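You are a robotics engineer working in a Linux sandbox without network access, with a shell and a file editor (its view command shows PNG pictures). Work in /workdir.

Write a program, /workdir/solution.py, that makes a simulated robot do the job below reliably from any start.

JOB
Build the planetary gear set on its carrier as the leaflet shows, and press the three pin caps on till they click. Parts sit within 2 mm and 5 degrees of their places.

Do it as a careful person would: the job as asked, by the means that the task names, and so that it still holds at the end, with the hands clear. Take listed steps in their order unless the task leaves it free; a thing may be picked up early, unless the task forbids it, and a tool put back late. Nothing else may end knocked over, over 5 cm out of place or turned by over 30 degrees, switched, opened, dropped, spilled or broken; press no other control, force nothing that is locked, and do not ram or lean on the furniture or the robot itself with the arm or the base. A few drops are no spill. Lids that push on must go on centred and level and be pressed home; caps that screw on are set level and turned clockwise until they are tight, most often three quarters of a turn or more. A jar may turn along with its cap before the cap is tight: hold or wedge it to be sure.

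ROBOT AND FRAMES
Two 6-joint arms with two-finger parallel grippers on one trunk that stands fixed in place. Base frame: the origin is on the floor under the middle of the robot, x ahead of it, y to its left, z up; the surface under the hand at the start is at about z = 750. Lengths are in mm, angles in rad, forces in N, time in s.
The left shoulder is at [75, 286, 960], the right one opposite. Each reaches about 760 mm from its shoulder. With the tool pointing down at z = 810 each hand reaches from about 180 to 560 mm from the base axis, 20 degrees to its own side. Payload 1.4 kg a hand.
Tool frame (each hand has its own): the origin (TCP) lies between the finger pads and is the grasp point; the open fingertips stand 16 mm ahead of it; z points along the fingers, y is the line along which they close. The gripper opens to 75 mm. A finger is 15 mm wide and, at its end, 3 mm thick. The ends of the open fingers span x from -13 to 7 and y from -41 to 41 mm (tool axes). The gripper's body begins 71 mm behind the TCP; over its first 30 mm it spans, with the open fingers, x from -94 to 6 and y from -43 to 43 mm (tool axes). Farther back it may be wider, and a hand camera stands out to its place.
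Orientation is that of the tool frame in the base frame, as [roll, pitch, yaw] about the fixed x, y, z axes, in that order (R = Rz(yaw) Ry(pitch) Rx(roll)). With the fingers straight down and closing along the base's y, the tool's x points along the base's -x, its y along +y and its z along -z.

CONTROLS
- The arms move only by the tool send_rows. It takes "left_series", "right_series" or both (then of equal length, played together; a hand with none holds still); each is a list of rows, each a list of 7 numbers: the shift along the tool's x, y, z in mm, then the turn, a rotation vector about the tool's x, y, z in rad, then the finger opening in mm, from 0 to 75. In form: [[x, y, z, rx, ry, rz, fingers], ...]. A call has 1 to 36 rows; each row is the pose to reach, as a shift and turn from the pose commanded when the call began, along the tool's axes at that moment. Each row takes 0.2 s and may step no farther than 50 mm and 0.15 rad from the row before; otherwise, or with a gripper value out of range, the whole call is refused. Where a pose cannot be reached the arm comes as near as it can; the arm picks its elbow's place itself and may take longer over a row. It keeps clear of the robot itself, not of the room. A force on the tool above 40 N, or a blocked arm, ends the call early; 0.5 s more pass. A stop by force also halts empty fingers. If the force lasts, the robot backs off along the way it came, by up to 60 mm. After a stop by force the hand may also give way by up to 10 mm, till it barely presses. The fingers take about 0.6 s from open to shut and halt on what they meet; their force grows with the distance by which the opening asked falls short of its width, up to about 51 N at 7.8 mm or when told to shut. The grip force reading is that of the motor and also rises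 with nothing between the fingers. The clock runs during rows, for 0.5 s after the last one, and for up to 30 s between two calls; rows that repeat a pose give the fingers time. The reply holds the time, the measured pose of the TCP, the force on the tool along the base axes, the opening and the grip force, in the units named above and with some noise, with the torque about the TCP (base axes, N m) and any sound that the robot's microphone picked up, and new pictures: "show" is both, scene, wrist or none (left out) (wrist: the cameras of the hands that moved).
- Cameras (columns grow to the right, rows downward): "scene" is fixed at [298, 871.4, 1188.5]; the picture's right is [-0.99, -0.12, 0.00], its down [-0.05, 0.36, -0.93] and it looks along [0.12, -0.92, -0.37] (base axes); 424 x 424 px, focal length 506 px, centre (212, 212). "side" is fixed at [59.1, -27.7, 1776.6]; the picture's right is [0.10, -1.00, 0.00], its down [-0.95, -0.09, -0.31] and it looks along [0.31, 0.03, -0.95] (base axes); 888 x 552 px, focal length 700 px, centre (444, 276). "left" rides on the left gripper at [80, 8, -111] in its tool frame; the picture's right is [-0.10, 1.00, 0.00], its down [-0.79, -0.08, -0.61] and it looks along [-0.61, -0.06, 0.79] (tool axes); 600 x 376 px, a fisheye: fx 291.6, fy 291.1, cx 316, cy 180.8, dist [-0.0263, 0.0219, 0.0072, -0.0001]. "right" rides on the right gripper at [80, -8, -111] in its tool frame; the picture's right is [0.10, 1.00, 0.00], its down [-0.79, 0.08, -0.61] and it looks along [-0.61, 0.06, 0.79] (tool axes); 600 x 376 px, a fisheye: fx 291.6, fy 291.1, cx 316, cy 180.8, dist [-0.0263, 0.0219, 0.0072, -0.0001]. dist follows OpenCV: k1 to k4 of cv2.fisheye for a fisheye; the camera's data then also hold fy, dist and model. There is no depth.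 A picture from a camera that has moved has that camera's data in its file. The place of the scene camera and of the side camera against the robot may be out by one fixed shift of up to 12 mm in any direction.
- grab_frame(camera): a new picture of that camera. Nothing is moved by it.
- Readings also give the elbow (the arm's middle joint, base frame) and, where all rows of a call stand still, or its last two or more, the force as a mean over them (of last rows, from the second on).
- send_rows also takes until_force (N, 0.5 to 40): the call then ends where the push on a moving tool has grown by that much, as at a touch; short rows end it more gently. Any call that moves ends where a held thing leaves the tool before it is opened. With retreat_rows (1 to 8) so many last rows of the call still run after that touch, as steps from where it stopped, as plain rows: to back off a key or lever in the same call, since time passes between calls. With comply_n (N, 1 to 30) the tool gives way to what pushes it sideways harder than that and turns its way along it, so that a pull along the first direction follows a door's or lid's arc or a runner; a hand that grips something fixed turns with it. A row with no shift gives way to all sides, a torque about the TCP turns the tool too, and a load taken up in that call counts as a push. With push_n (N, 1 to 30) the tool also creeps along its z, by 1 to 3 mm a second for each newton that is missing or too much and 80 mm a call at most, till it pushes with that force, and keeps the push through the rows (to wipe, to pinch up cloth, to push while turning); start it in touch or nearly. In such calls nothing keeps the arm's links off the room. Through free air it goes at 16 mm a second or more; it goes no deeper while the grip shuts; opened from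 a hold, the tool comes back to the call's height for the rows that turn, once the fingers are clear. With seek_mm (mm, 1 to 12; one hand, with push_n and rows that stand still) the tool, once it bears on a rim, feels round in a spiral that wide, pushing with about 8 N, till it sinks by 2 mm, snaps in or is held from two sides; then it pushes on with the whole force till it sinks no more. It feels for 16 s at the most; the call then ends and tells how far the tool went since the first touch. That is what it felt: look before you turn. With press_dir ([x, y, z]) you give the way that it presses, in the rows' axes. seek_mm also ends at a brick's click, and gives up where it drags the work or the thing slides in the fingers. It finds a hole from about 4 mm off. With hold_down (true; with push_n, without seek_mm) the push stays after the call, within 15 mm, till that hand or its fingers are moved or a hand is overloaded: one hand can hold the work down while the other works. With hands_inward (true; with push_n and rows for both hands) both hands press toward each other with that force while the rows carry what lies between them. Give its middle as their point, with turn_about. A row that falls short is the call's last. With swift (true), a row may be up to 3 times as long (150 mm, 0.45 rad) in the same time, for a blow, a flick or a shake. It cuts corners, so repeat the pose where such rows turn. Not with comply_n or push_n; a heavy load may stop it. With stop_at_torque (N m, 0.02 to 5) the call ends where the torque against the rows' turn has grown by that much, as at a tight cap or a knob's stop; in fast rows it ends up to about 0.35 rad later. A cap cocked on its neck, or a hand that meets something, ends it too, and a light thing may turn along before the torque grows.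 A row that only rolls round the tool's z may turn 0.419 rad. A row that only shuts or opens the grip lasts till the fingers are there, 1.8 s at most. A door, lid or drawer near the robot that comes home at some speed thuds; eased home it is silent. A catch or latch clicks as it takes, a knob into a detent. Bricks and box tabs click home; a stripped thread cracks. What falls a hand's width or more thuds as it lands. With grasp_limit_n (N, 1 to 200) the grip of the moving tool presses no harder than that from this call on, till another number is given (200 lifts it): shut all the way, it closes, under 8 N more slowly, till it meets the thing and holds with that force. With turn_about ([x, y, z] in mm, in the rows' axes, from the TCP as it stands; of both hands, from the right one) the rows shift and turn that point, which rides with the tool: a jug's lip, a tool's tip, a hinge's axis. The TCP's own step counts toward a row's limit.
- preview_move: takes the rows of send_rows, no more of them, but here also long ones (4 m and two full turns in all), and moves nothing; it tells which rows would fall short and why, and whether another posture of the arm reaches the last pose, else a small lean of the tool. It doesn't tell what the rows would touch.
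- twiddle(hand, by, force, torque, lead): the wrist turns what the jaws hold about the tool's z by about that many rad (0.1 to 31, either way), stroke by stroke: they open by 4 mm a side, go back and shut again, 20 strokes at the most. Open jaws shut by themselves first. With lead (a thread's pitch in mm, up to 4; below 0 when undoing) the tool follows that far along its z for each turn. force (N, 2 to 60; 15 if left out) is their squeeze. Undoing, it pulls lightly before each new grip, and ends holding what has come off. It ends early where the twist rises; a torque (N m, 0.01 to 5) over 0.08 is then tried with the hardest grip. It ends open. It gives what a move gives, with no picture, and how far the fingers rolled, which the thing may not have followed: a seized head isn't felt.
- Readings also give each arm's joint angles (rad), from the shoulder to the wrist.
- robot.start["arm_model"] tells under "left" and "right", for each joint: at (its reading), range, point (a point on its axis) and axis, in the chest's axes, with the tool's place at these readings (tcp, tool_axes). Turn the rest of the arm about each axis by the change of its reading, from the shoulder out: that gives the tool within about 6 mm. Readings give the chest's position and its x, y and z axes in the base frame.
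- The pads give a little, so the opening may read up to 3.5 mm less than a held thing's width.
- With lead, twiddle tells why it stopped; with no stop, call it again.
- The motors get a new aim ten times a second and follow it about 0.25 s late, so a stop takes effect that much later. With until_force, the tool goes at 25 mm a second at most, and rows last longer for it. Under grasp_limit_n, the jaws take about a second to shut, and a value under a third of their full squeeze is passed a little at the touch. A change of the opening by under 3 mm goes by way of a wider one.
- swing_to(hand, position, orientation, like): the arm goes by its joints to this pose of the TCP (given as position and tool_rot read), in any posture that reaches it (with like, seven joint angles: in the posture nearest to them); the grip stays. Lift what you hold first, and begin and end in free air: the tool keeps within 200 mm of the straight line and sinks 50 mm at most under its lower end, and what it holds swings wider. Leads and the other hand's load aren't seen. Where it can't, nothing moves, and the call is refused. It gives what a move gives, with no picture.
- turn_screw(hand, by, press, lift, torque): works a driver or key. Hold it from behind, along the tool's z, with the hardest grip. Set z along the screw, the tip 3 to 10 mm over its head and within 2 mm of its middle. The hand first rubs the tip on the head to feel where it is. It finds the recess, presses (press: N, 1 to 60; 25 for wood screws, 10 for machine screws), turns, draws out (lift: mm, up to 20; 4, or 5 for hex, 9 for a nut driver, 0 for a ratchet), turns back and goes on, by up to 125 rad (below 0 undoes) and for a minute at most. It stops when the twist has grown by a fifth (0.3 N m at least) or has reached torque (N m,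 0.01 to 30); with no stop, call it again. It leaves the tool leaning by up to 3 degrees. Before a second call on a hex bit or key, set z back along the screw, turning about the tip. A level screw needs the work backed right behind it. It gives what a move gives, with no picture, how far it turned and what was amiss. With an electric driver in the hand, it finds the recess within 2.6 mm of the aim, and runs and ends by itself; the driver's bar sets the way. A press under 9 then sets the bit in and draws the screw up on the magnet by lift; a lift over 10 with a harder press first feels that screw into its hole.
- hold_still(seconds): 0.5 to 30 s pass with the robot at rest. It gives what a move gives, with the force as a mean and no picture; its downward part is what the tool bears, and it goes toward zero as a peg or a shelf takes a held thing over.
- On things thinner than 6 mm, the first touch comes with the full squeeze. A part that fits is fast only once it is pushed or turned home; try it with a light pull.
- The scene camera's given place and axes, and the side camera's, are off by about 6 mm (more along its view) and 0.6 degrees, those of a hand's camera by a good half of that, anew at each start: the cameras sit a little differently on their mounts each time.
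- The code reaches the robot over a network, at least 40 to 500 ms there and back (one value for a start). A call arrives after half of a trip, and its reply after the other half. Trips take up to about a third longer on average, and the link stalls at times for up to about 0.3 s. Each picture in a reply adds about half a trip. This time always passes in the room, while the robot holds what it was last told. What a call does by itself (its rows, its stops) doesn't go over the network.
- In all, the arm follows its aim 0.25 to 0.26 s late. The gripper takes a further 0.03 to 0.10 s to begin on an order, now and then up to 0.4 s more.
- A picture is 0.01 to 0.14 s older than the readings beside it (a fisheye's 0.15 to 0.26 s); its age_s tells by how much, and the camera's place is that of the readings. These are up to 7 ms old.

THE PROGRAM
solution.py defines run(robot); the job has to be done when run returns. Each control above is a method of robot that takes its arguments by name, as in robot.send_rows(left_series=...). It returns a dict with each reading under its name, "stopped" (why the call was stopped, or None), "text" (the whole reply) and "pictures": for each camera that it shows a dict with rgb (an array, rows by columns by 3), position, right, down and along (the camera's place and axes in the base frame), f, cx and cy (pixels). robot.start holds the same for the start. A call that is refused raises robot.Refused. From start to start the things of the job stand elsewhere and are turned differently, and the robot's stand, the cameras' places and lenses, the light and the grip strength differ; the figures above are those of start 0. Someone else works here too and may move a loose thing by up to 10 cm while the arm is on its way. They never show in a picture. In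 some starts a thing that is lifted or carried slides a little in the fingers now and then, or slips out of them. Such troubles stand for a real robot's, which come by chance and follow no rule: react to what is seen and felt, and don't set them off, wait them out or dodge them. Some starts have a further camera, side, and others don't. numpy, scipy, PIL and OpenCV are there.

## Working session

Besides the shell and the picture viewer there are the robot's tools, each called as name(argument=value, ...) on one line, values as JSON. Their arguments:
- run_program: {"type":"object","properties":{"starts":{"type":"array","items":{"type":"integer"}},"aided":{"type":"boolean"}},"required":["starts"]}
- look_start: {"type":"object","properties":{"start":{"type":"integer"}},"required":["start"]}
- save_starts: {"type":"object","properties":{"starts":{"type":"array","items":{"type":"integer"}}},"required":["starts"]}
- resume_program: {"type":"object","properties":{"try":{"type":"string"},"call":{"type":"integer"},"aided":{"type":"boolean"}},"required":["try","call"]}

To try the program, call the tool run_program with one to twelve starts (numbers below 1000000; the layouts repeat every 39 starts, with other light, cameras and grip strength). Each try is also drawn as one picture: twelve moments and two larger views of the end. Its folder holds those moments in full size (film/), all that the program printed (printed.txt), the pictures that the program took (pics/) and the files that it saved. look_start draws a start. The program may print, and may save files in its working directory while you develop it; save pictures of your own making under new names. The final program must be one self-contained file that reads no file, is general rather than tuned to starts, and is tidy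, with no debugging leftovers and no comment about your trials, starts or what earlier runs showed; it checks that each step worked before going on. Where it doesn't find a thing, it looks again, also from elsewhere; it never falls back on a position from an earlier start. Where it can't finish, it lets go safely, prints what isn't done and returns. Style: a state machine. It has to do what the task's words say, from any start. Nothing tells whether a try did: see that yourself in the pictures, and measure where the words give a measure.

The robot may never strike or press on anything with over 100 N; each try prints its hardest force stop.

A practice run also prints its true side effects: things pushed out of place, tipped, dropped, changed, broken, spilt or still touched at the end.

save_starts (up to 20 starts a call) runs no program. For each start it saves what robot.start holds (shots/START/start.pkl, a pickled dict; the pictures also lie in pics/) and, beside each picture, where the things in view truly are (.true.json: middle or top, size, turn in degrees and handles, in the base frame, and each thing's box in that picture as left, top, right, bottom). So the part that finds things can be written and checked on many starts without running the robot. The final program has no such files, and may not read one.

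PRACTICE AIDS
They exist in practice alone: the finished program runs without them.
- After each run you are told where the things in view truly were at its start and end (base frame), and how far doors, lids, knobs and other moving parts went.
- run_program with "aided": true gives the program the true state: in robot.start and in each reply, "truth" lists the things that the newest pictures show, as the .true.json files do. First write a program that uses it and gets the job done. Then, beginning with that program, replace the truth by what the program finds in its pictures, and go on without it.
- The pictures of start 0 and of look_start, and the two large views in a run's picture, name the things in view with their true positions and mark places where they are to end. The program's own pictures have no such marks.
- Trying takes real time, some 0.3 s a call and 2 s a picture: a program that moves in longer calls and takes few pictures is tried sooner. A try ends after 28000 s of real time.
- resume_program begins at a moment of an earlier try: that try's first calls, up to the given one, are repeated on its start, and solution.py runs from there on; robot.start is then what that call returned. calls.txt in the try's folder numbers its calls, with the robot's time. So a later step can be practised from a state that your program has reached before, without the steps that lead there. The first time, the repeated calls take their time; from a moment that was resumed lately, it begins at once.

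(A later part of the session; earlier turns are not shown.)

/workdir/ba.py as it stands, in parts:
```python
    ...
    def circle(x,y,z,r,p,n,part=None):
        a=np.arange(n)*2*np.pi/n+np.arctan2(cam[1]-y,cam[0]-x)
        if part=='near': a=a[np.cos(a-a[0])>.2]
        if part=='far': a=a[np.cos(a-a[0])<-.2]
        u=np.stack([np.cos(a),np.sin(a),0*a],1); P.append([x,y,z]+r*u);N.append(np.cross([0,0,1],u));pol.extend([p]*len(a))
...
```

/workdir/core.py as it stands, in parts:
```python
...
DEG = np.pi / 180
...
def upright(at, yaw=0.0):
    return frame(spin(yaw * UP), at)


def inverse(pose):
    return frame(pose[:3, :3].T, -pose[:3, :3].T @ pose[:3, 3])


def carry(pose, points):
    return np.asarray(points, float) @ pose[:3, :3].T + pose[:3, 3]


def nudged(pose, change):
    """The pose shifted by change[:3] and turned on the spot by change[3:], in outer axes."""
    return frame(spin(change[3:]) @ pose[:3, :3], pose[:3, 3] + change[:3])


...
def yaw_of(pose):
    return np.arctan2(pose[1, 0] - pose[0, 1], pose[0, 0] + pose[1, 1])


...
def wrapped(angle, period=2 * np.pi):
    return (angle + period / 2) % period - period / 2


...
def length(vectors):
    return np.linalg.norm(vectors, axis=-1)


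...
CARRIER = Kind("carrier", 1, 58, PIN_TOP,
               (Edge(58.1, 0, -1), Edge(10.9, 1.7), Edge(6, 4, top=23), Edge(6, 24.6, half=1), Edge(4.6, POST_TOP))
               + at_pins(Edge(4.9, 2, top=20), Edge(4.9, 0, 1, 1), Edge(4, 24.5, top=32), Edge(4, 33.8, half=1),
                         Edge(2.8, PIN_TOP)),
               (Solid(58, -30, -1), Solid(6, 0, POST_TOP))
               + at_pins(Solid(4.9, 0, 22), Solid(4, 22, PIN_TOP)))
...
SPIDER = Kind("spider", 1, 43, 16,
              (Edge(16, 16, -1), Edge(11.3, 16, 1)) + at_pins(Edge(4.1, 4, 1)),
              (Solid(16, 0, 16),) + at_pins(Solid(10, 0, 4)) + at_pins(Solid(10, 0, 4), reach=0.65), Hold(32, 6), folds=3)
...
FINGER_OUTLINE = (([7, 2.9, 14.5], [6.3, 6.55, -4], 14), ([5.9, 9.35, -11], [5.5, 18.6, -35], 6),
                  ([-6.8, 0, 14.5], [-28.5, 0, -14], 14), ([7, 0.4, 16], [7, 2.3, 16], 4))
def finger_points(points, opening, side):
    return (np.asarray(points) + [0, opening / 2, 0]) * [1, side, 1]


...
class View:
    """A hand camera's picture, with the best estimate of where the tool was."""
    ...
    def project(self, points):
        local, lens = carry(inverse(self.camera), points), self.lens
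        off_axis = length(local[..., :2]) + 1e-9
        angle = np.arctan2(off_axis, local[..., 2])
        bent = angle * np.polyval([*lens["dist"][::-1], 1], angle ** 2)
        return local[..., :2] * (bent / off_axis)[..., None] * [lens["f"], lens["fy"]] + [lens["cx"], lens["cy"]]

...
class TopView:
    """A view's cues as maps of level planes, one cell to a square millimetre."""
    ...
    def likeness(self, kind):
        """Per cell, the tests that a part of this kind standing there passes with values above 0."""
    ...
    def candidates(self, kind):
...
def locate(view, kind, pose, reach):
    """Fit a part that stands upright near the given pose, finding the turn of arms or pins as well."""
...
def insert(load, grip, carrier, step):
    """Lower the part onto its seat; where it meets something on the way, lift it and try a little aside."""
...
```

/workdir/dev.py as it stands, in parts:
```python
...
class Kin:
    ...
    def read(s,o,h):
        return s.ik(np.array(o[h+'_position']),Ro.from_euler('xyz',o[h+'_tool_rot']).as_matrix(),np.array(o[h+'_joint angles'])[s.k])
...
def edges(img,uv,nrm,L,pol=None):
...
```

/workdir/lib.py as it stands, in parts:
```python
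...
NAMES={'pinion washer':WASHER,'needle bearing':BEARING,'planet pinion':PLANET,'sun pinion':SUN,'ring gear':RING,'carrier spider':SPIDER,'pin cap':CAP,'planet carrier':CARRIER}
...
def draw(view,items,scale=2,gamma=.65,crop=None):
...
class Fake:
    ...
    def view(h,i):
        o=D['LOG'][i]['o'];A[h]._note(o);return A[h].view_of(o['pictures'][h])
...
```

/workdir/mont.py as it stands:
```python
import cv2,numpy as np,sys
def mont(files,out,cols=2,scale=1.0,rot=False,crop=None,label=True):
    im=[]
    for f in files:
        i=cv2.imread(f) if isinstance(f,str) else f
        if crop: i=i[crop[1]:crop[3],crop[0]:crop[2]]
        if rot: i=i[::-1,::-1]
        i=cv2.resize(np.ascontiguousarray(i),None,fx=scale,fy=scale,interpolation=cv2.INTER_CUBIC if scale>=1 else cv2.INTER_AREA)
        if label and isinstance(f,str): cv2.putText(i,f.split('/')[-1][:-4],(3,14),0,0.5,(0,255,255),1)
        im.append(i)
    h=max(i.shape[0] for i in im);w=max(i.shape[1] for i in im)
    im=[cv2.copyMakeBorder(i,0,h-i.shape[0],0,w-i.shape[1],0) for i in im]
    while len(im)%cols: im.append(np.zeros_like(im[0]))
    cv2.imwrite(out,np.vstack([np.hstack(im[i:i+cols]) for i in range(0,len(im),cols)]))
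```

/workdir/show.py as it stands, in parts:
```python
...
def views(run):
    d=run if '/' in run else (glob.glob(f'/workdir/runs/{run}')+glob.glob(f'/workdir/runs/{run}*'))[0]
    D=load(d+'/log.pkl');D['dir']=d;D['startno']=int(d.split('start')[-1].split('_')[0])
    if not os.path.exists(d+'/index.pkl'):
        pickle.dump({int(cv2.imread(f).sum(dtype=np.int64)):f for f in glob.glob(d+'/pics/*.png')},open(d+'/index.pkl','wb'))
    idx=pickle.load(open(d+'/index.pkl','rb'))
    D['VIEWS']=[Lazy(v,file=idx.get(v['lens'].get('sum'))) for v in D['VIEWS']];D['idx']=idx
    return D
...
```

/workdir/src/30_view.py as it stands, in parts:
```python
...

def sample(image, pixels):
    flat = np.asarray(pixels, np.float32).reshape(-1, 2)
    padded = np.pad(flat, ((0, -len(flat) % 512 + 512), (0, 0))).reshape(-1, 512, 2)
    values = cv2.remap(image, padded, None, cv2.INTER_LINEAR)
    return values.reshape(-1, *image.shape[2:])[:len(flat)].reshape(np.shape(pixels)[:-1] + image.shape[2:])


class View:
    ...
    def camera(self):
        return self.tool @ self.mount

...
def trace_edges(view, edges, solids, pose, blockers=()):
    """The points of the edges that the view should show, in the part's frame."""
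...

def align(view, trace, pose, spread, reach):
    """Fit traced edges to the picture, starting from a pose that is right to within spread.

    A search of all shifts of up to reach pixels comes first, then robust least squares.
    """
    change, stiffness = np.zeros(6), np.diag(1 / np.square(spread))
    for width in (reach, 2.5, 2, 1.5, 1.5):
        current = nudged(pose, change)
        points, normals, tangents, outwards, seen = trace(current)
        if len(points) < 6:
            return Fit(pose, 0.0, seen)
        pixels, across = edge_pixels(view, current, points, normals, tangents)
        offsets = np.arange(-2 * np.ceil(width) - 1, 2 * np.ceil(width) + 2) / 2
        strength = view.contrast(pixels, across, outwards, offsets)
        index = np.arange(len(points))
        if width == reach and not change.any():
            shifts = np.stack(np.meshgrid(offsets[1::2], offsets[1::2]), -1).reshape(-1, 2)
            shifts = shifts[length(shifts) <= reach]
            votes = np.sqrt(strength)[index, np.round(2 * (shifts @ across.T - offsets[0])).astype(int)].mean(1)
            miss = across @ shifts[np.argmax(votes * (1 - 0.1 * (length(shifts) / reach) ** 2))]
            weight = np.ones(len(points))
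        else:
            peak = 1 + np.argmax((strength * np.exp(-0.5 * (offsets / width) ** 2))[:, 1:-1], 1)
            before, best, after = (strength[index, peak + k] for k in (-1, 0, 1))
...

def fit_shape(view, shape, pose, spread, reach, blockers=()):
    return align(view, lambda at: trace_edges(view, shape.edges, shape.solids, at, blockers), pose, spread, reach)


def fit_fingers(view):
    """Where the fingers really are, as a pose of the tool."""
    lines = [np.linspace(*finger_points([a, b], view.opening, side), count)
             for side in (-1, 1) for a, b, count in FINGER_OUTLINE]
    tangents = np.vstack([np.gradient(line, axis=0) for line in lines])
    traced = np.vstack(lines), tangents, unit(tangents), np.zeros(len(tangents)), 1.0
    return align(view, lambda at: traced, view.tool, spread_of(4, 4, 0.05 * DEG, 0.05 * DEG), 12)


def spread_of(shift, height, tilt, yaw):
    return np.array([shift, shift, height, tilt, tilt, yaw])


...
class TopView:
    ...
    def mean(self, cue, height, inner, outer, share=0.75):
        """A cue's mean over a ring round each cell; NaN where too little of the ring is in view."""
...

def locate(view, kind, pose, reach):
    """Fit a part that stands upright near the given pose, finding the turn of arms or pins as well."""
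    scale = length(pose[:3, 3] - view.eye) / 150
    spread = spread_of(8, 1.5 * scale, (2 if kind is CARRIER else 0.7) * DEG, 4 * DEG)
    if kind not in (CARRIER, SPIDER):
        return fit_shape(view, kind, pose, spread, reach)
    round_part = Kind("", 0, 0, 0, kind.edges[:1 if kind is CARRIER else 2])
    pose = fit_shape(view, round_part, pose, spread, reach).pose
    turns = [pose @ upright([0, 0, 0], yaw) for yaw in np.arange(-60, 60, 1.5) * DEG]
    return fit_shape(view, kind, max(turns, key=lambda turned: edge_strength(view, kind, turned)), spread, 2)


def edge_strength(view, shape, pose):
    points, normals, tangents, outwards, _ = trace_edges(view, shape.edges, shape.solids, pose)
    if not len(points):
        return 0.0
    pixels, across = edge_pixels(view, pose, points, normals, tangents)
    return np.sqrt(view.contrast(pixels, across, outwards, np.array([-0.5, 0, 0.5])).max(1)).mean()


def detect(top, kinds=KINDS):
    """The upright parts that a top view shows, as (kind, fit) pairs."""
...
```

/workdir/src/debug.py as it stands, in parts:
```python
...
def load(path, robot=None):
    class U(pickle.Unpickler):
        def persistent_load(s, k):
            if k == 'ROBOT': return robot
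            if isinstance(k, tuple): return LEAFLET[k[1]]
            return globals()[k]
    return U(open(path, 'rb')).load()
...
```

View /workdir/v/a.png

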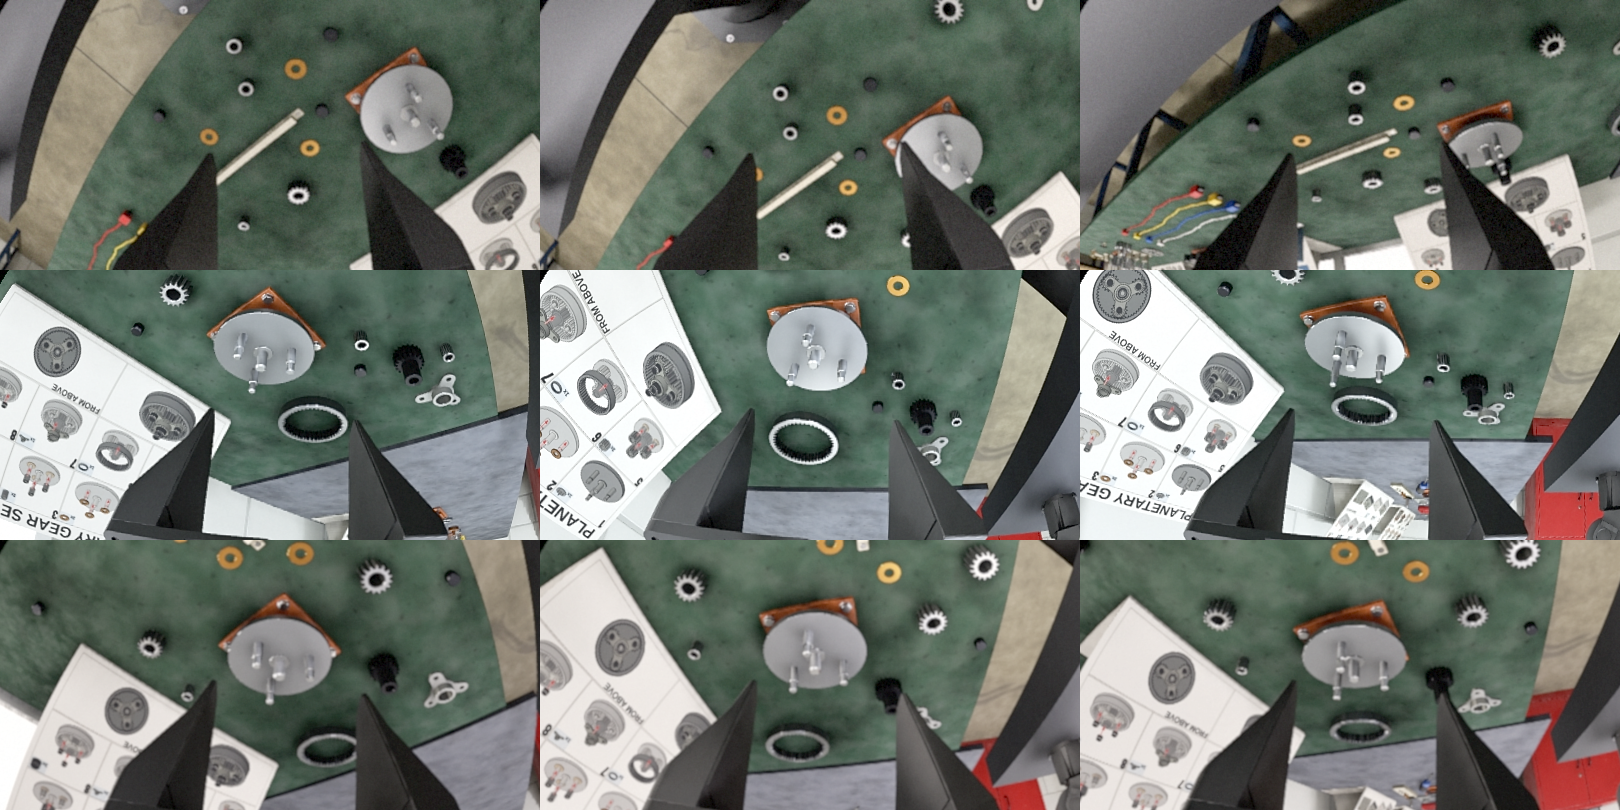

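```bash
cd /workdir && cat >> lib.py <<'E'
CARRIERS={}
def truth(s):
    th={}
    for f in glob.glob(f'/workdir/shots/{s%39}/pics/*.true.json'):
        for t in json.load(open(f))['things']:
            if t['name'] in NAMES: th[(t['name'],tuple(t['centre']))]=(NAMES[t['name']],np.array(t['centre']),t['yaw'],t['tilt'])
    return list(th.values())
E
python3 - <<'E'
import sys;sys.path.insert(0,'/workdir')
from show import *
print([(s,len(truth(s))) for s in range(39) if len(truth(s))!=16])
C={40:(495,165),42:(445,65),54:(445,115),56:(445,15),41:(395,65),48:(495,115),49:(445,165),51:(495,15),52:(445,-35),65:(445,115),69:(495,65)}
for s,c in C.items():
    V=[v for v in views('015_start%d'%s)['VIEWS'] if v['tag']=='calib']
    rows=[]
    for v in V:
        top=TopView(v['view'],np.array(c),130)
        t=np.nan_to_num(top.likeness(CARRIER),nan=-1)
        sc=np.where(length(top.cells-c)<45,np.minimum(t[0],1)+np.minimum(t[2],1.5),-9);i=np.unravel_index(sc.argmax(),sc.shape)
        rows.append(t[:,i[0],i[1]])
        if not v['items']: print(s,v['n'],top.cells[i]-c,rows[-1],top.steep[i])
    print(s,'min',np.min(rows,0),'med',np.median(rows,0))
E
```

```text
[(3, 15), (5, 15), (9, 15), (10, 15), (15, 15), (22, 15), (31, 15), (32, 15), (33, 15), (36, 15), (38, 15)]
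40 3 [10.  2.] [1.17 0.7  0.64 2.22] True
40 5 [-8. -1.] [0.79 0.67 0.12 0.58] True
40 7 [-19.  21.] [0.05 0.8  0.12 1.54] True
40 9 [11.  4.] [1.17 1.14 1.19 2.09] True
40 11 [12.  5.] [1.16 0.61 0.54 3.55] False
40 13 [12. -2.] [ 1.17  0.39  0.76 -1.  ] True
40 15 [-3. -4.] [0.94 0.69 0.22 0.98] True
40 17 [  4. -40.] [-0.32  0.71  0.14 -1.  ] True
40 19 [10.  2.] [1.17 0.56 0.67 2.02] True
40 min [-0.32  0.39  0.12 -1.  ] med [1.16 0.69 0.54 1.54]
42 40 [-13. -39.] [1.02 1.27 0.6  0.52] True
42 42 [-12. -39.] [1.   1.28 0.64 0.61] True
42 44 [ -9. -34.] [1.   1.29 0.93 0.73] True
42 46 [ -7. -37.] [1.   1.05 0.8  0.97] True
42 48 [-12. -43.] [-0.3   1.23  0.54  0.93] True
42 50 [-22. -39.] [ 0.31  1.15  0.21 -0.08] True
42 52 [ -9. -38.] [1.03 1.29 0.8  0.81] True
42 54 [-13. -38.] [1.   1.23 0.6  0.32] True
42 56 [-16. -42.] [0.27 1.24 0.44 0.28] True
42 min [-0.3   0.48  0.21 -0.08] med [1.02 1.23 0.8  0.93]
54 40 [ 5. 21.] [1.17 0.67 0.57 1.79] True
54 42 [ 4. 22.] [1.17 0.67 0.54 1.82] True
54 44 [ 6. 17.] [1.17 0.58 0.86 1.93] True
54 46 [ 8. 22.] [1.17 0.6  0.77 2.06] True
54 48 [ 5. 22.] [1.17 0.51 0.53 2.06] True
54 50 [ 9. 24.] [1.17 0.54 0.57 2.19] True
54 52 [ 6. 21.] [1.17 0.62 0.61 2.08] True
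54 54 [10. 24.] [1.17 0.63 0.63 2.24] True
54 56 [ 3. 25.] [1.17 0.55 0.51 2.11] True
54 min [1.16 0.5  0.51 1.04] med [1.17 0.62 0.77 1.82]
56 3 [  6. -17.] [1.17 0.67 0.82 1.94] True
56 5 [  7. -15.] [1.17 0.54 0.86 1.72] True
56 44 [-2. 31.] [1.17 0.67 0.66 1.84] True
56 min [1.17 0.47 0.66 1.08] med [1.17 0.67 1.18 1.78]
41 40 [-6. 18.] [1.17 0.69 0.64 2.13] True
41 42 [-7. 16.] [1.17 0.63 0.59 1.96] True
41 44 [ 0. 14.] [1.17 0.72 0.86 1.84] True
41 48 [  5. -10.] [1.17 0.38 0.75 1.97] True
41 min [1.17 0.38 0.59 1.17] med [1.17 0.72 1.14 1.85]
48 min [1.14 0.43 0.88 1.26] med [1.17 0.6  1.05 1.7 ]
49 min [0.96 0.41 0.74 1.11] med [1.16 0.65 0.92 1.49]
51 min [1.17 0.45 0.68 0.94] med [1.17 0.77 1.19 1.6 ]
52 min [1.14 0.44 0.85 0.99] med [1.17 0.96 1.28 2.04]
65 min [1.16 0.42 0.89 1.07] med [1.17 0.64 1.03 1.94]
69 min [1.08 0.41 0.58 0.91] med [1.17 0.82 1.12 1.64]
```

```bash
cd /workdir && python3 - <<'E'
import sys;sys.path.insert(0,'/workdir')
from show import *
C={40:(495,165),42:(445,65),54:(445,115),56:(445,15),41:(395,65)}
ims=[]
for s,ns in ((40,(3,9,19)),(42,(40,44,52)),(54,(40,44,52)),(56,(3,44)),(41,(40,))):
  for v in views('015_start%d'%s)['VIEWS']:
    if v['n'] in ns:
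        vw=v['view'];top=TopView(vw,np.array(C[s]),130);its=[]
        for place in top.candidates(CARRIER):
            pose=upright([*place,780]);fit=locate(vw,CARRIER,pose,np.ceil(1 + 1500 / length(pose[:3, 3] - vw.eye)))
            print(s,v['n'],place,fit.pose[:3,3],'%.2f %.2f'%(fit.support,fit.seen));its.append((CARRIER,fit.pose,''))
        u=vw.project(np.array([*C[s],780.])).astype(int);x0=max(0,u[0]-75);y0=max(0,u[1]-70)
        ims.append(draw(vw,its,3,crop=(x0,y0,x0+140,y0+140)))
mont(ims,'v/a.png',cols=4)
E
```

```text
40 3 [506. 167.] [500.21 166.44 783.46] 0.35 0.96
40 9 [506. 169.] [504.22 170.98 786.54] 0.43 0.98
40 19 [507. 167.] [500.53 167.82 784.31] 0.37 0.93
42 40 [436.  28.] [441.01  30.65 777.46] 0.31 0.96
42 44 [437.  32.] [432.85  27.23 779.22] 0.29 0.96
42 52 [437.  29.] [431.88  25.39 776.38] 0.31 0.97
54 40 [450. 136.] [451.49 136.19 781.97] 0.35 0.96
54 44 [451. 138.] [451.   130.42 783.63] 0.46 0.93
54 52 [451. 136.] [450.26 135.19 781.91] 0.43 0.93
56 3 [453.  -5.] [448.36  -3.77 787.07] 0.34 0.95
56 44 [443.  47.] [443.2   44.44 783.89] 0.42 0.97
41 40 [389.  83.] [387.7   79.21 785.33] 0.41 0.96
```

View /workdir/v/a.png

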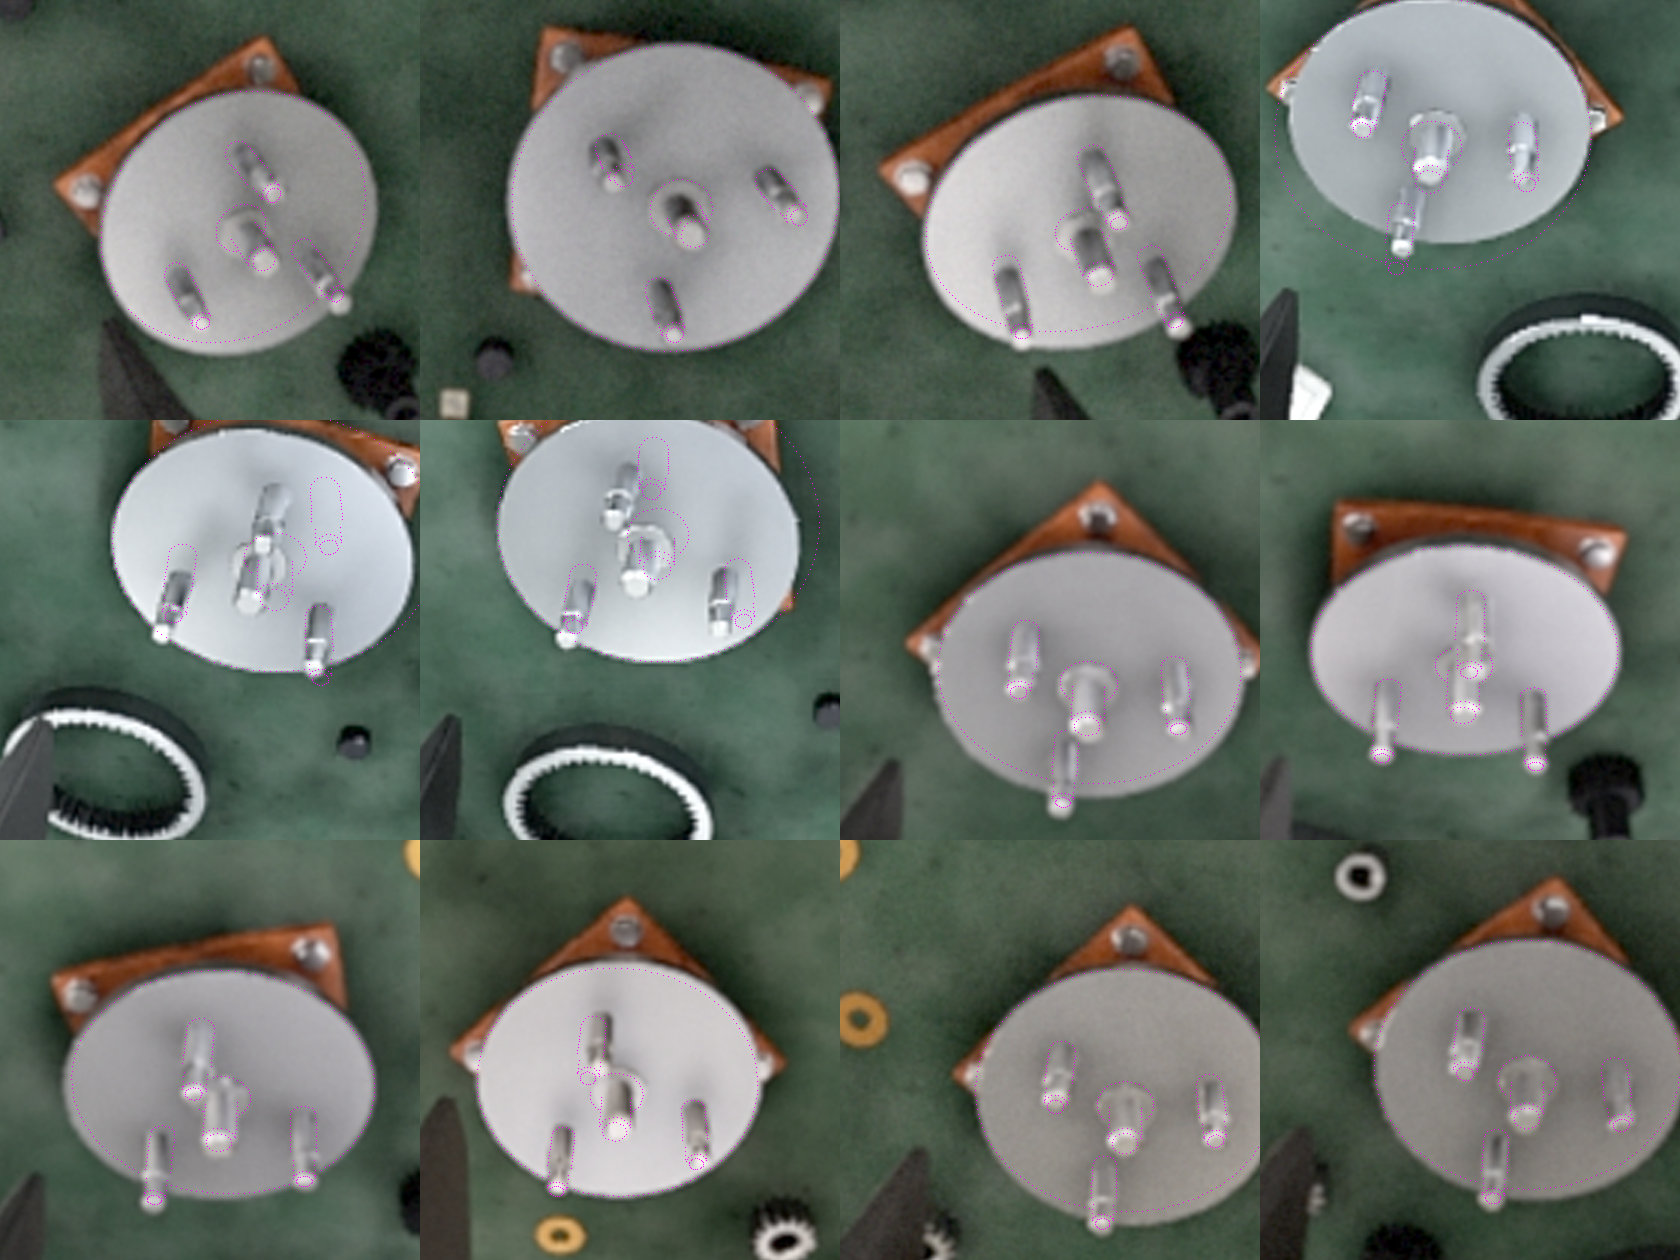

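```bash
cd /workdir && python3 - <<'E'
p='src/30_view.py';s=open(p).read()
s=s.replace('''def align(view, trace, pose, spread, reach):
    """Fit traced edges to the picture, starting from a pose that is right to within spread.

    A search of all shifts of up to reach pixels comes first, then robust least squares.
    """
    change, stiffness = np.zeros(6), np.diag(1 / np.square(spread))
    for width in (reach, 2.5, 2, 1.5, 1.5):
''','''def align(view, trace, pose, spread, reach, widths=FINE):
    """Fit traced edges to the picture, starting from a pose that is right to within spread.

    A search of all shifts of up to reach pixels comes first, then rounds of robust least
    squares, in which each point looks for its edge within these widths.
    """
    change, stiffness = np.zeros(6), np.diag(1 / np.square(spread))
    for width in (reach, *widths):
''').replace("if width == reach and not change.any():","if fresh:\n            fresh = False").replace("    change, stiffness = np.zeros(6), np.diag(1 / np.square(spread))\n","    change, stiffness, fresh = np.zeros(6), np.diag(1 / np.square(spread)), True\n")
s=s.replace('''def fit_shape(view, shape, pose, spread, reach, blockers=()):
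    return align(view, lambda at: trace_edges(view, shape.edges, shape.solids, at, blockers), pose, spread, reach)''','''def fit_shape(view, shape, pose, spread, reach, blockers=(), widths=FINE):
    return align(view, lambda at: trace_edges(view, shape.edges, shape.solids, at, blockers), pose, spread, reach, widths)''')
s=s.replace('''def sample(image, pixels):''','''FINE = (2.5, 2, 1.5, 1.5)
COARSE = (12, 10, 8, 6, 4, *FINE)


def sample(image, pixels):''')
old=s[s.index("def locate("):s.index("def edge_strength")]
new='''def locate(view, kind, pose, reach):
    """Fit a part that stands upright near the given pose, finding the turn of arms or pins as well."""
    spread = spread_of(8, length(pose[:3, 3] - view.eye) / 100, 0.7 * DEG, 4 * DEG)
    if kind is CARRIER:
        spread = spread_of(15, 15, 4 * DEG, 4 * DEG)
        pose = fit_shape(view, replace(kind, edges=kind.edges[:1], solids=()), pose, spread, reach, widths=COARSE).pose
    elif kind is SPIDER:
        pose = fit_shape(view, replace(kind, edges=kind.edges[:2], solids=()), pose, spread, reach).pose
    else:
        return fit_shape(view, kind, pose, spread, reach)
    turns = [pose @ upright([0, 0, 0], yaw) for yaw in np.arange(-60, 60, 1.5) * DEG]
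    return fit_shape(view, kind, max(turns, key=lambda turned: edge_strength(view, kind, turned)), spread, 2)


'''
s=s.replace(old,new);open(p,'w').write(s)
E
python3 - <<'E'
import sys;sys.path.insert(0,'/workdir')
from show import *
C={40:(495,165),42:(445,65),54:(445,115),56:(445,15),41:(395,65),48:(495,115),49:(445,165),51:(495,15),52:(445,-35),65:(445,115),69:(495,65)}
for s,c in C.items():
    V=[v for v in views('015_start%d'%s)['VIEWS'] if v['tag']=='calib']
    out=[];F={}
    for v in V:
        vw=v['view'];f=detect(TopView(vw,np.array(c),130),[CARRIER]);out.append('%.2f/%.0f'%(f[0][1].support,wrapped(yaw_of(f[0][1].pose),120*DEG)/DEG) if f else '-')
        g=fit_fingers(vw);F.setdefault(v['n']>30,[]).append([*(inverse(vw.tool)@g.pose)[:3,3],g.support])
    print(s,*out)
    for k,f in F.items(): print('    ',np.median(f,0),np.std(f,0),np.abs(np.array(f)-np.median(f,0))[:,:3].max(1))
E
```

```text
40 0.67/34 - 0.62/36 0.66/34 - 0.77/35 0.57/33 - 0.76/35
     [ 0.74 -0.2  -3.8   0.62] [0.26 0.46 2.55 0.13] [8.05 1.15 0.31 0.58 0.32 0.27 0.18 0.29 0.07]
42 0.65/24 0.55/24 0.56/27 0.60/27 0.63/27 0.64/29 0.67/28 0.64/27 0.74/27 0.69/28 - 0.66/26 0.76/27 0.70/27 -
     [-0.07 -1.73 -3.76  0.49] [0.93 0.7  2.28 0.14] [1.7  1.94 2.14 1.7  3.63 2.08]
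     [-0.62 -0.74  0.88  0.42] [0.96 0.37 1.46 0.06] [0.64 2.27 0.72 0.   0.64 0.18 3.13 0.05 3.  ]
54 0.70/34 0.70/33 0.63/32 0.68/31 0.67/32 0.69/31 0.60/35 0.59/35 0.56/33 0.60/34 0.61/33 0.58/32 0.57/34 0.61/34 0.58/34
     [-0.17  0.52 -1.05  0.42] [1.04 1.86 0.82 0.03] [1.18 1.03 2.65 2.34 1.25 3.26]
     [-1.36  1.59 -0.39  0.57] [0.2  0.16 0.39 0.07] [0.14 0.31 0.47 0.63 0.37 0.15 0.69 0.14 0.24]
56 0.68/31 0.71/32 0.67/32 0.62/31 0.68/32 0.71/31 0.62/30 0.65/30 0.68/30 0.75/30 0.57/31
     [-1.2  -0.63 -5.07  0.77] [0.04 0.03 0.12 0.06] [0.1  0.02 0.07 0.03 0.15 0.05 0.04 0.28]
     [1.63 3.04 1.58 0.59] [0.25 0.09 0.05 0.1 ] [0.1  0.06 0.52]
41 0.72/29 0.71/29 0.60/27 0.73/27 0.77/30 0.74/30 0.62/31 0.59/31 0.60/31 0.59/32 0.61/33 0.61/33 0.61/30 0.58/31 0.63/30
     [0.34 0.78 0.9  0.45] [1.3  1.48 1.23 0.03] [1.13 1.62 0.14 3.23 0.14 3.06]
     [ 1.94 -0.96  2.42  0.42] [0.71 1.26 0.87 0.05] [0.28 0.05 1.44 1.42 3.93 1.3  1.36 1.47 1.28]
48 0.76/31 0.72/31 0.60/31 0.68/30 0.71/31 0.72/30 0.66/35 0.71/30 0.72/31 0.79/31 0.68/31 0.71/31
     [-0.44  1.1  -0.96  0.78] [0.04 0.03 0.16 0.03] [0.22 0.07 0.12 0.11 0.29 0.06]
     [-1.48 -2.32 -4.12  0.78] [0.05 0.03 0.08 0.06] [0.03 0.12 0.06 0.12 0.06 0.09]
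49 0.74/27 0.72/27 0.68/29 0.72/29 0.75/29 0.72/29 0.64/30 0.64/30 0.58/30 0.65/31 0.65/30 0.68/30
     [3.08 0.63 1.37 0.78] [0.06 0.04 0.12 0.03] [0.05 0.24 0.16 0.02 0.02 0.08]
     [ 2.29  0.12 -2.86  0.54] [1.37 0.66 2.12 0.08] [0.52 3.76 0.98 0.02 0.12 4.34]
51 0.77/28 0.80/28 0.74/27 0.71/28 0.75/29 0.77/29 0.75/24 0.67/29 0.66/30
     [-1.97  1.36 -2.94  0.74] [0.02 0.02 0.14 0.02] [0.1  0.07 0.14 0.16 0.07 0.22]
     [-0.99  0.4   2.53  0.54] [0.21 0.03 0.29 0.01] [0.  0.6 0.4]
52 0.69/31 0.69/31 0.76/29 0.73/30 0.72/30 0.75/30 0.70/31 0.70/30 0.66/30 0.69/30 0.72/30 0.75/30
     [-0.96 -0.75  2.92  0.82] [0.04 0.02 0.13 0.03] [0.15 0.04 0.16 0.04 0.18 0.14]
     [-1.35 -1.56 -0.54  0.43] [0.41 0.26 0.9  0.03] [1.87 1.16 0.53 0.27 0.27 0.52]
65 0.72/29 0.65/30 0.70/31 0.65/30 0.75/31 0.73/31 0.67/29 0.74/32 0.68/32 0.72/32 0.73/32 0.72/32
     [ 1.39  0.8  -1.44  0.76] [0.04 0.02 0.09 0.04] [0.03 0.18 0.03 0.1  0.09 0.03]
     [-4.74  0.32 -1.99  0.48] [0.5  1.18 1.02 0.07] [0.96 2.09 1.   0.96 1.42 1.22]
69 0.62/30 0.67/31 0.59/31 0.56/30 0.63/30 0.62/30 0.64/34 0.67/30 0.58/29
     [ 0.3  -0.62  2.47  0.68] [0.08 0.03 0.22 0.05] [0.09 0.22 0.19 0.36 0.26 0.12]
     [ 0.23 -2.52 -0.35  0.57] [0.09 0.18 0.39 0.03] [0.06 0.04 0.8 ]
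```

```bash
cd /workdir && cat > /tmp/ff.py <<'E'
import sys;sys.path.insert(0,'/workdir')
from show import *
def fdraw(vw,pose,sc=3):
    im=draw(vw,[],sc,gamma=.5)
    lines=[np.linspace(*finger_points([a,b],vw.opening,side),count) for side in (-1,1) for a,b,count in FINGER_OUTLINE]
    for u in vw.project(carry(pose,np.vstack(lines))): cv2.circle(im,tuple(map(int,np.round((u+.5)*sc-.5))),1,(255,0,255),-1)
    return np.ascontiguousarray(im[115*sc:275*sc,165*sc:445*sc])
ims=[]
for s,r in ((41,0),(41,1),(54,0),(42,1),(65,1),(48,0)):
    V=[v for v in views('015_start%d'%s)['VIEWS'] if v['tag'] in('calib','observe') and (v['n']>39)==r][:18]
    vs=[v['view'] for v in V];vw=vs[0]
    med=np.median([v.rgb for v in vs],0);w=View(dict(vw.lens,rgb=med),vw.tool,vw.mount,vw.opening)
    f=fit_fingers(w);print(s,r,(inverse(w.tool)@f.pose)[:3,3],f.support,[v.opening for v in vs[:3]],vw.lens['f'],vw.lens['cx'],vw.lens['cy'],vw.mount[:3,3])
    ims.append(fdraw(w,f.pose))
mont(ims,'v/a.png',cols=2)
E
python3 - < /tmp/ff.py
```

```text
41 0 [-0.27  0.39  1.93] 0.4605263157894737 [75.0, 75.0, 75.0] 291.6 316.0 180.8 [  80.17    7.6  -111.04]
41 1 [ 1.97 -1.08  3.12] 0.3684210526315789 [75.0, 75.0, 75.0] 291.6 316.0 180.8 [  81.29   -8.33 -109.32]
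54 0 [-0.84 -1.06 -0.06] 0.3684210526315789 [74.9, 74.9, 74.9] 291.6 316.0 180.8 [  80.57    8.18 -110.91]
42 1 [-2.44 -1.35  3.59] 0.34210526315789475 [75.0, 75.0, 75.0] 291.6 316.0 180.8 [  79.96   -8.57 -109.36]
65 1 [-3.64 -1.41 -3.79] 0.32894736842105265 [75.0, 75.0, 75.0] 291.6 316.0 180.8 [  79.56   -7.3  -109.2 ]
48 0 [-0.44  1.13 -0.83] 0.8026315789473685 [74.9, 74.9, 74.9] 291.6 316.0 180.8 [  79.74    8.25 -110.85]
```

View /workdir/v/a.png

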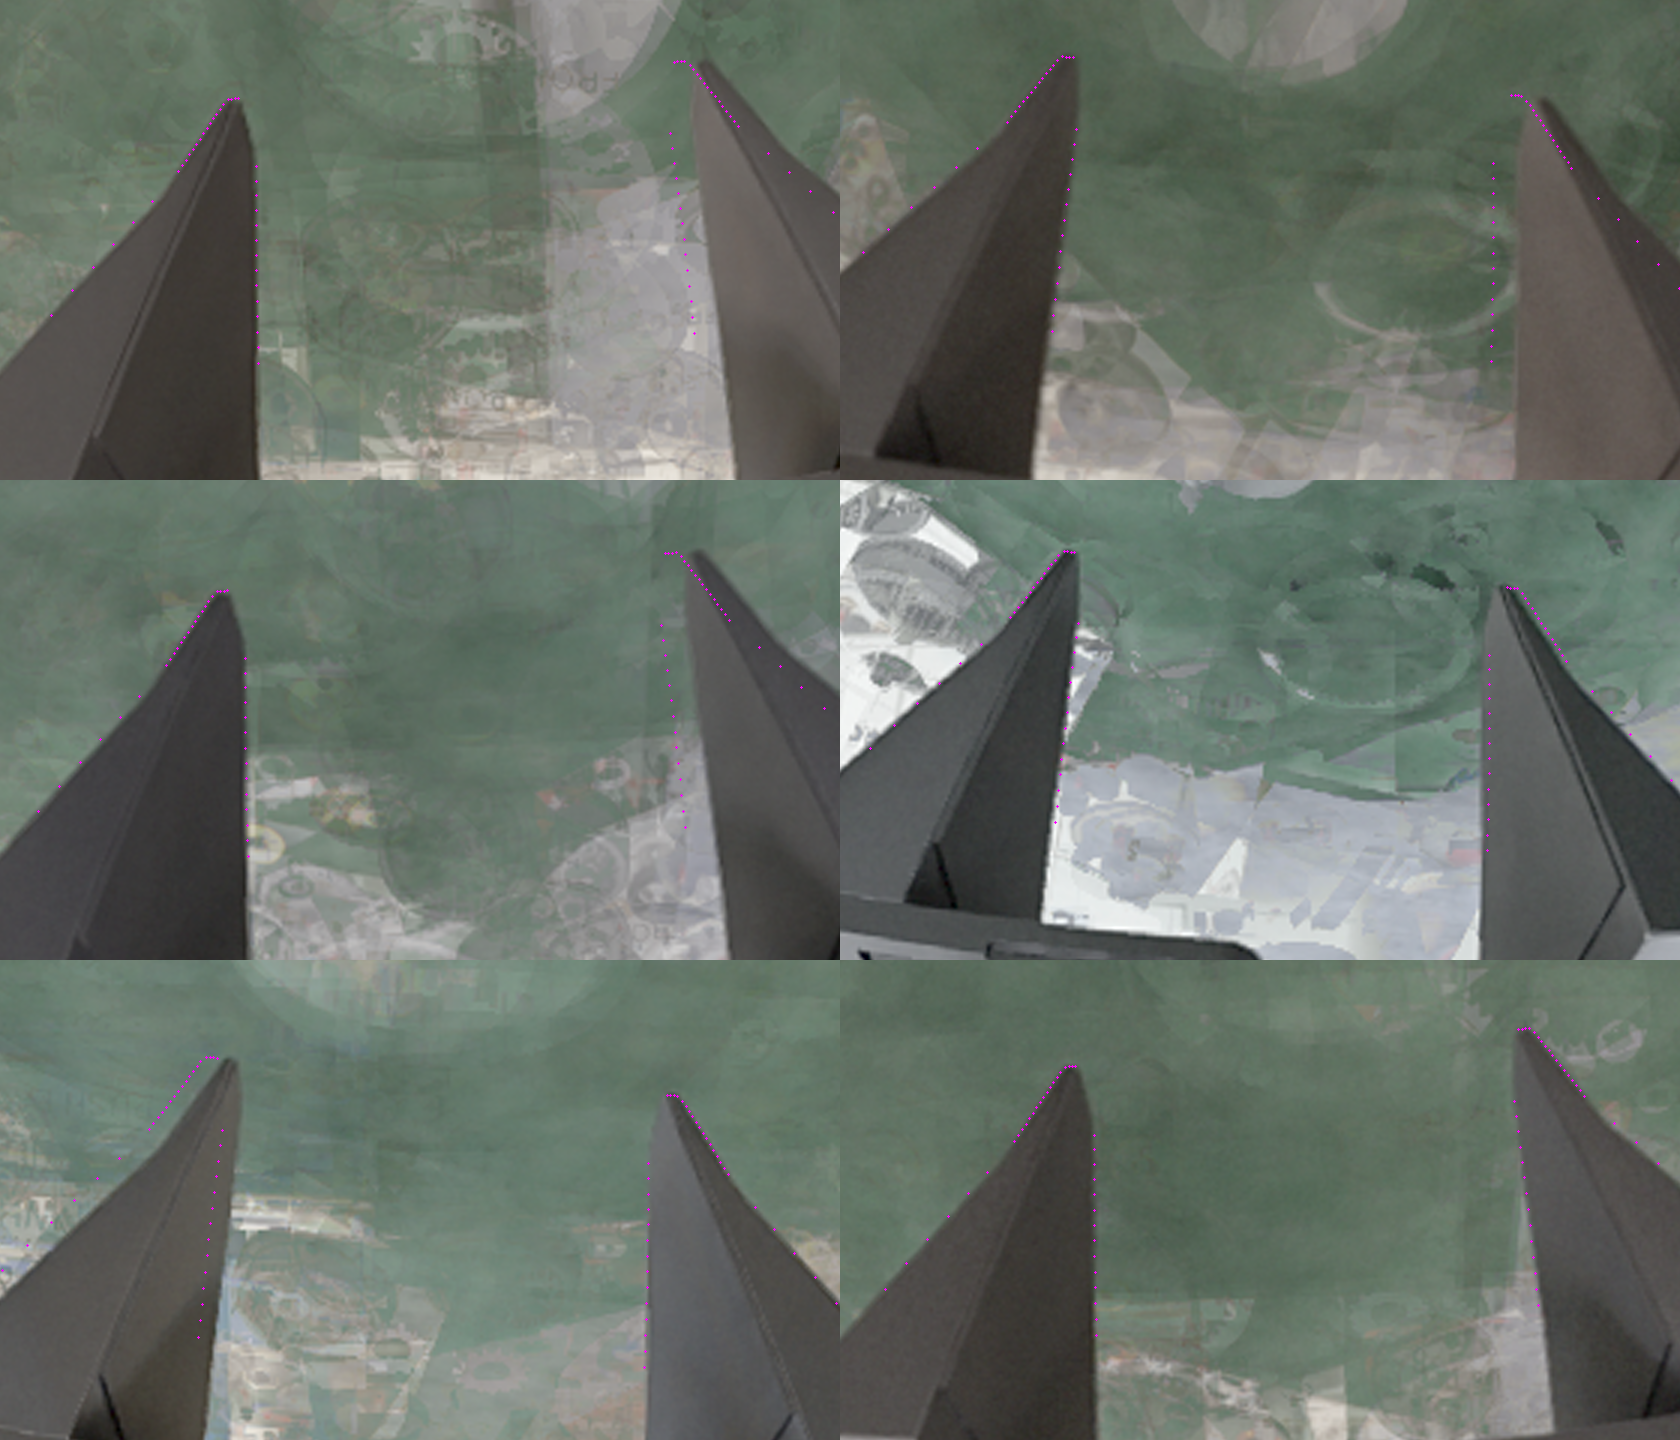

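```bash
cd /workdir && python3 - <<'E'
p='src/30_view.py';s=open(p).read()
old=s[s.index("    return align(view, lambda at: traced, view.tool"):s.index("def spread_of")]
new='''    starts = [nudged(view.tool, np.r_[depth * view.camera[:3, 2], 0, 0, 0]) for depth in range(-15, 16, 3)]
    fits = [align(view, lambda at: traced, start, spread_of(5, 5, 0.05 * DEG, 0.05 * DEG), 14) for start in starts]
    return max(fits, key=lambda fit: fit.support)


'''
s=s.replace(old,new);open(p,'w').write(s)
E
python3 - <<'E'
import sys;sys.path.insert(0,'/workdir')
from show import *
for s in (40,41,42,48,49,51,52,54,56,65,69):
    V=[v for v in views('015_start%d'%s)['VIEWS'] if v['tag']=='calib']
    F={}
    for v in V: F.setdefault(v['n']>30,[]).append(v['view'])
    for k,vs in F.items():
        out=[];t=time.time()
        for n in (1,2,len(vs)):
            vw=vs[0];w=View(dict(vw.lens,rgb=np.mean([v.rgb for v in vs[:n]],0)),vw.tool,vw.mount,vw.opening);f=fit_fingers(w)
            out+=[(inverse(w.tool)@f.pose)[:3,3],'%.2f'%f.support]
        print(s,*out,'%.2f'%(time.time()-t))
E
```

```text
40 [ 0.91 -0.18 -4.46] 0.72 [ 0.95 -0.19 -5.08] 0.72 [ 0.86 -0.13 -4.49] 0.68 0.21
41 [ 3.67  2.8  -5.32] 0.87 [ 3.68  2.8  -5.22] 0.74 [ 3.62  2.73 -5.13] 0.78 0.14
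41 [ 6.27  0.85 -4.29] 0.59 [ 6.21  0.89 -4.68] 0.53 [ 6.36  0.84 -4.57] 0.66 0.17
42 [ 0.78 -1.61 -6.33] 0.70 [ 0.82 -1.63 -6.3 ] 0.72 [ 0.91 -1.69 -7.04] 0.71 0.19
42 [-3.66 -1.93  6.5 ] 0.82 [-3.69 -1.94  6.61] 0.87 [-3.68 -1.92  6.49] 0.83 0.20
48 [-0.47  1.09 -0.75] 0.88 [-0.39  1.09 -0.99] 0.84 [-0.36  1.12 -1.46] 0.84 0.18
48 [-1.39 -2.31 -4.45] 0.74 [-1.45 -2.31 -4.35] 0.76 [-1.36 -2.29 -4.52] 0.80 0.16
49 [3.03 0.62 1.42] 0.84 [3.1  0.66 1.25] 0.83 [3.11 0.64 1.16] 0.83 0.14
49 [ 2.63  0.08 -4.07] 0.68 [ 2.62  0.09 -4.02] 0.71 [ 2.56  0.08 -3.97] 0.70 0.15
51 [-1.92  1.4  -3.09] 0.72 [-1.96  1.36 -2.94] 0.76 [-1.67  1.39 -4.27] 0.80 0.17
51 [-1.46  0.3   4.81] 0.66 [-1.51  0.3   5.04] 0.66 [-1.39  0.25  4.5 ] 0.74 0.18
52 [-0.98 -0.72  2.82] 0.80 [-0.92 -0.71  2.68] 0.82 [-0.97 -0.73  2.94] 0.86 0.18
52 [-4.98 -2.84  5.9 ] 0.78 [-4.86 -2.88  5.17] 0.79 [-4.64 -2.86  4.8 ] 0.76 0.19
54 [ 3.48  1.63 -7.47] 0.82 [ 3.51  1.65 -7.7 ] 0.82 [ 3.6   1.65 -8.08] 0.83 0.17
54 [-1.67  1.74  0.52] 0.57 [-1.55  1.69  0.01] 0.63 [-1.48  1.65 -0.04] 0.62 0.21
56 [-1.08 -0.65 -5.58] 0.76 [-1.1  -0.63 -5.43] 0.75 [-1.05 -0.65 -5.67] 0.88 0.15
56 [1.59 3.05 1.63] 0.63 [1.61 3.09 1.66] 0.50 [1.76 3.04 0.66] 0.59 0.16
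65 [ 1.36  0.8  -1.42] 0.79 [ 1.41  0.78 -1.36] 0.76 [ 1.5   0.8  -1.82] 0.84 0.18
65 [-7.36  0.72  2.01] 0.70 [-7.31  0.71  1.85] 0.74 [-7.22  0.64  1.79] 0.75 0.17
69 [ 0.12 -0.67  2.89] 0.75 [ 0.14 -0.64  2.8 ] 0.74 [ 0.19 -0.66  2.66] 0.82 0.19
69 [ 0.39 -2.56 -1.03] 0.67 [ 0.47 -2.5  -1.47] 0.58 [ 0.73 -2.36 -2.88] 0.63 0.18
```

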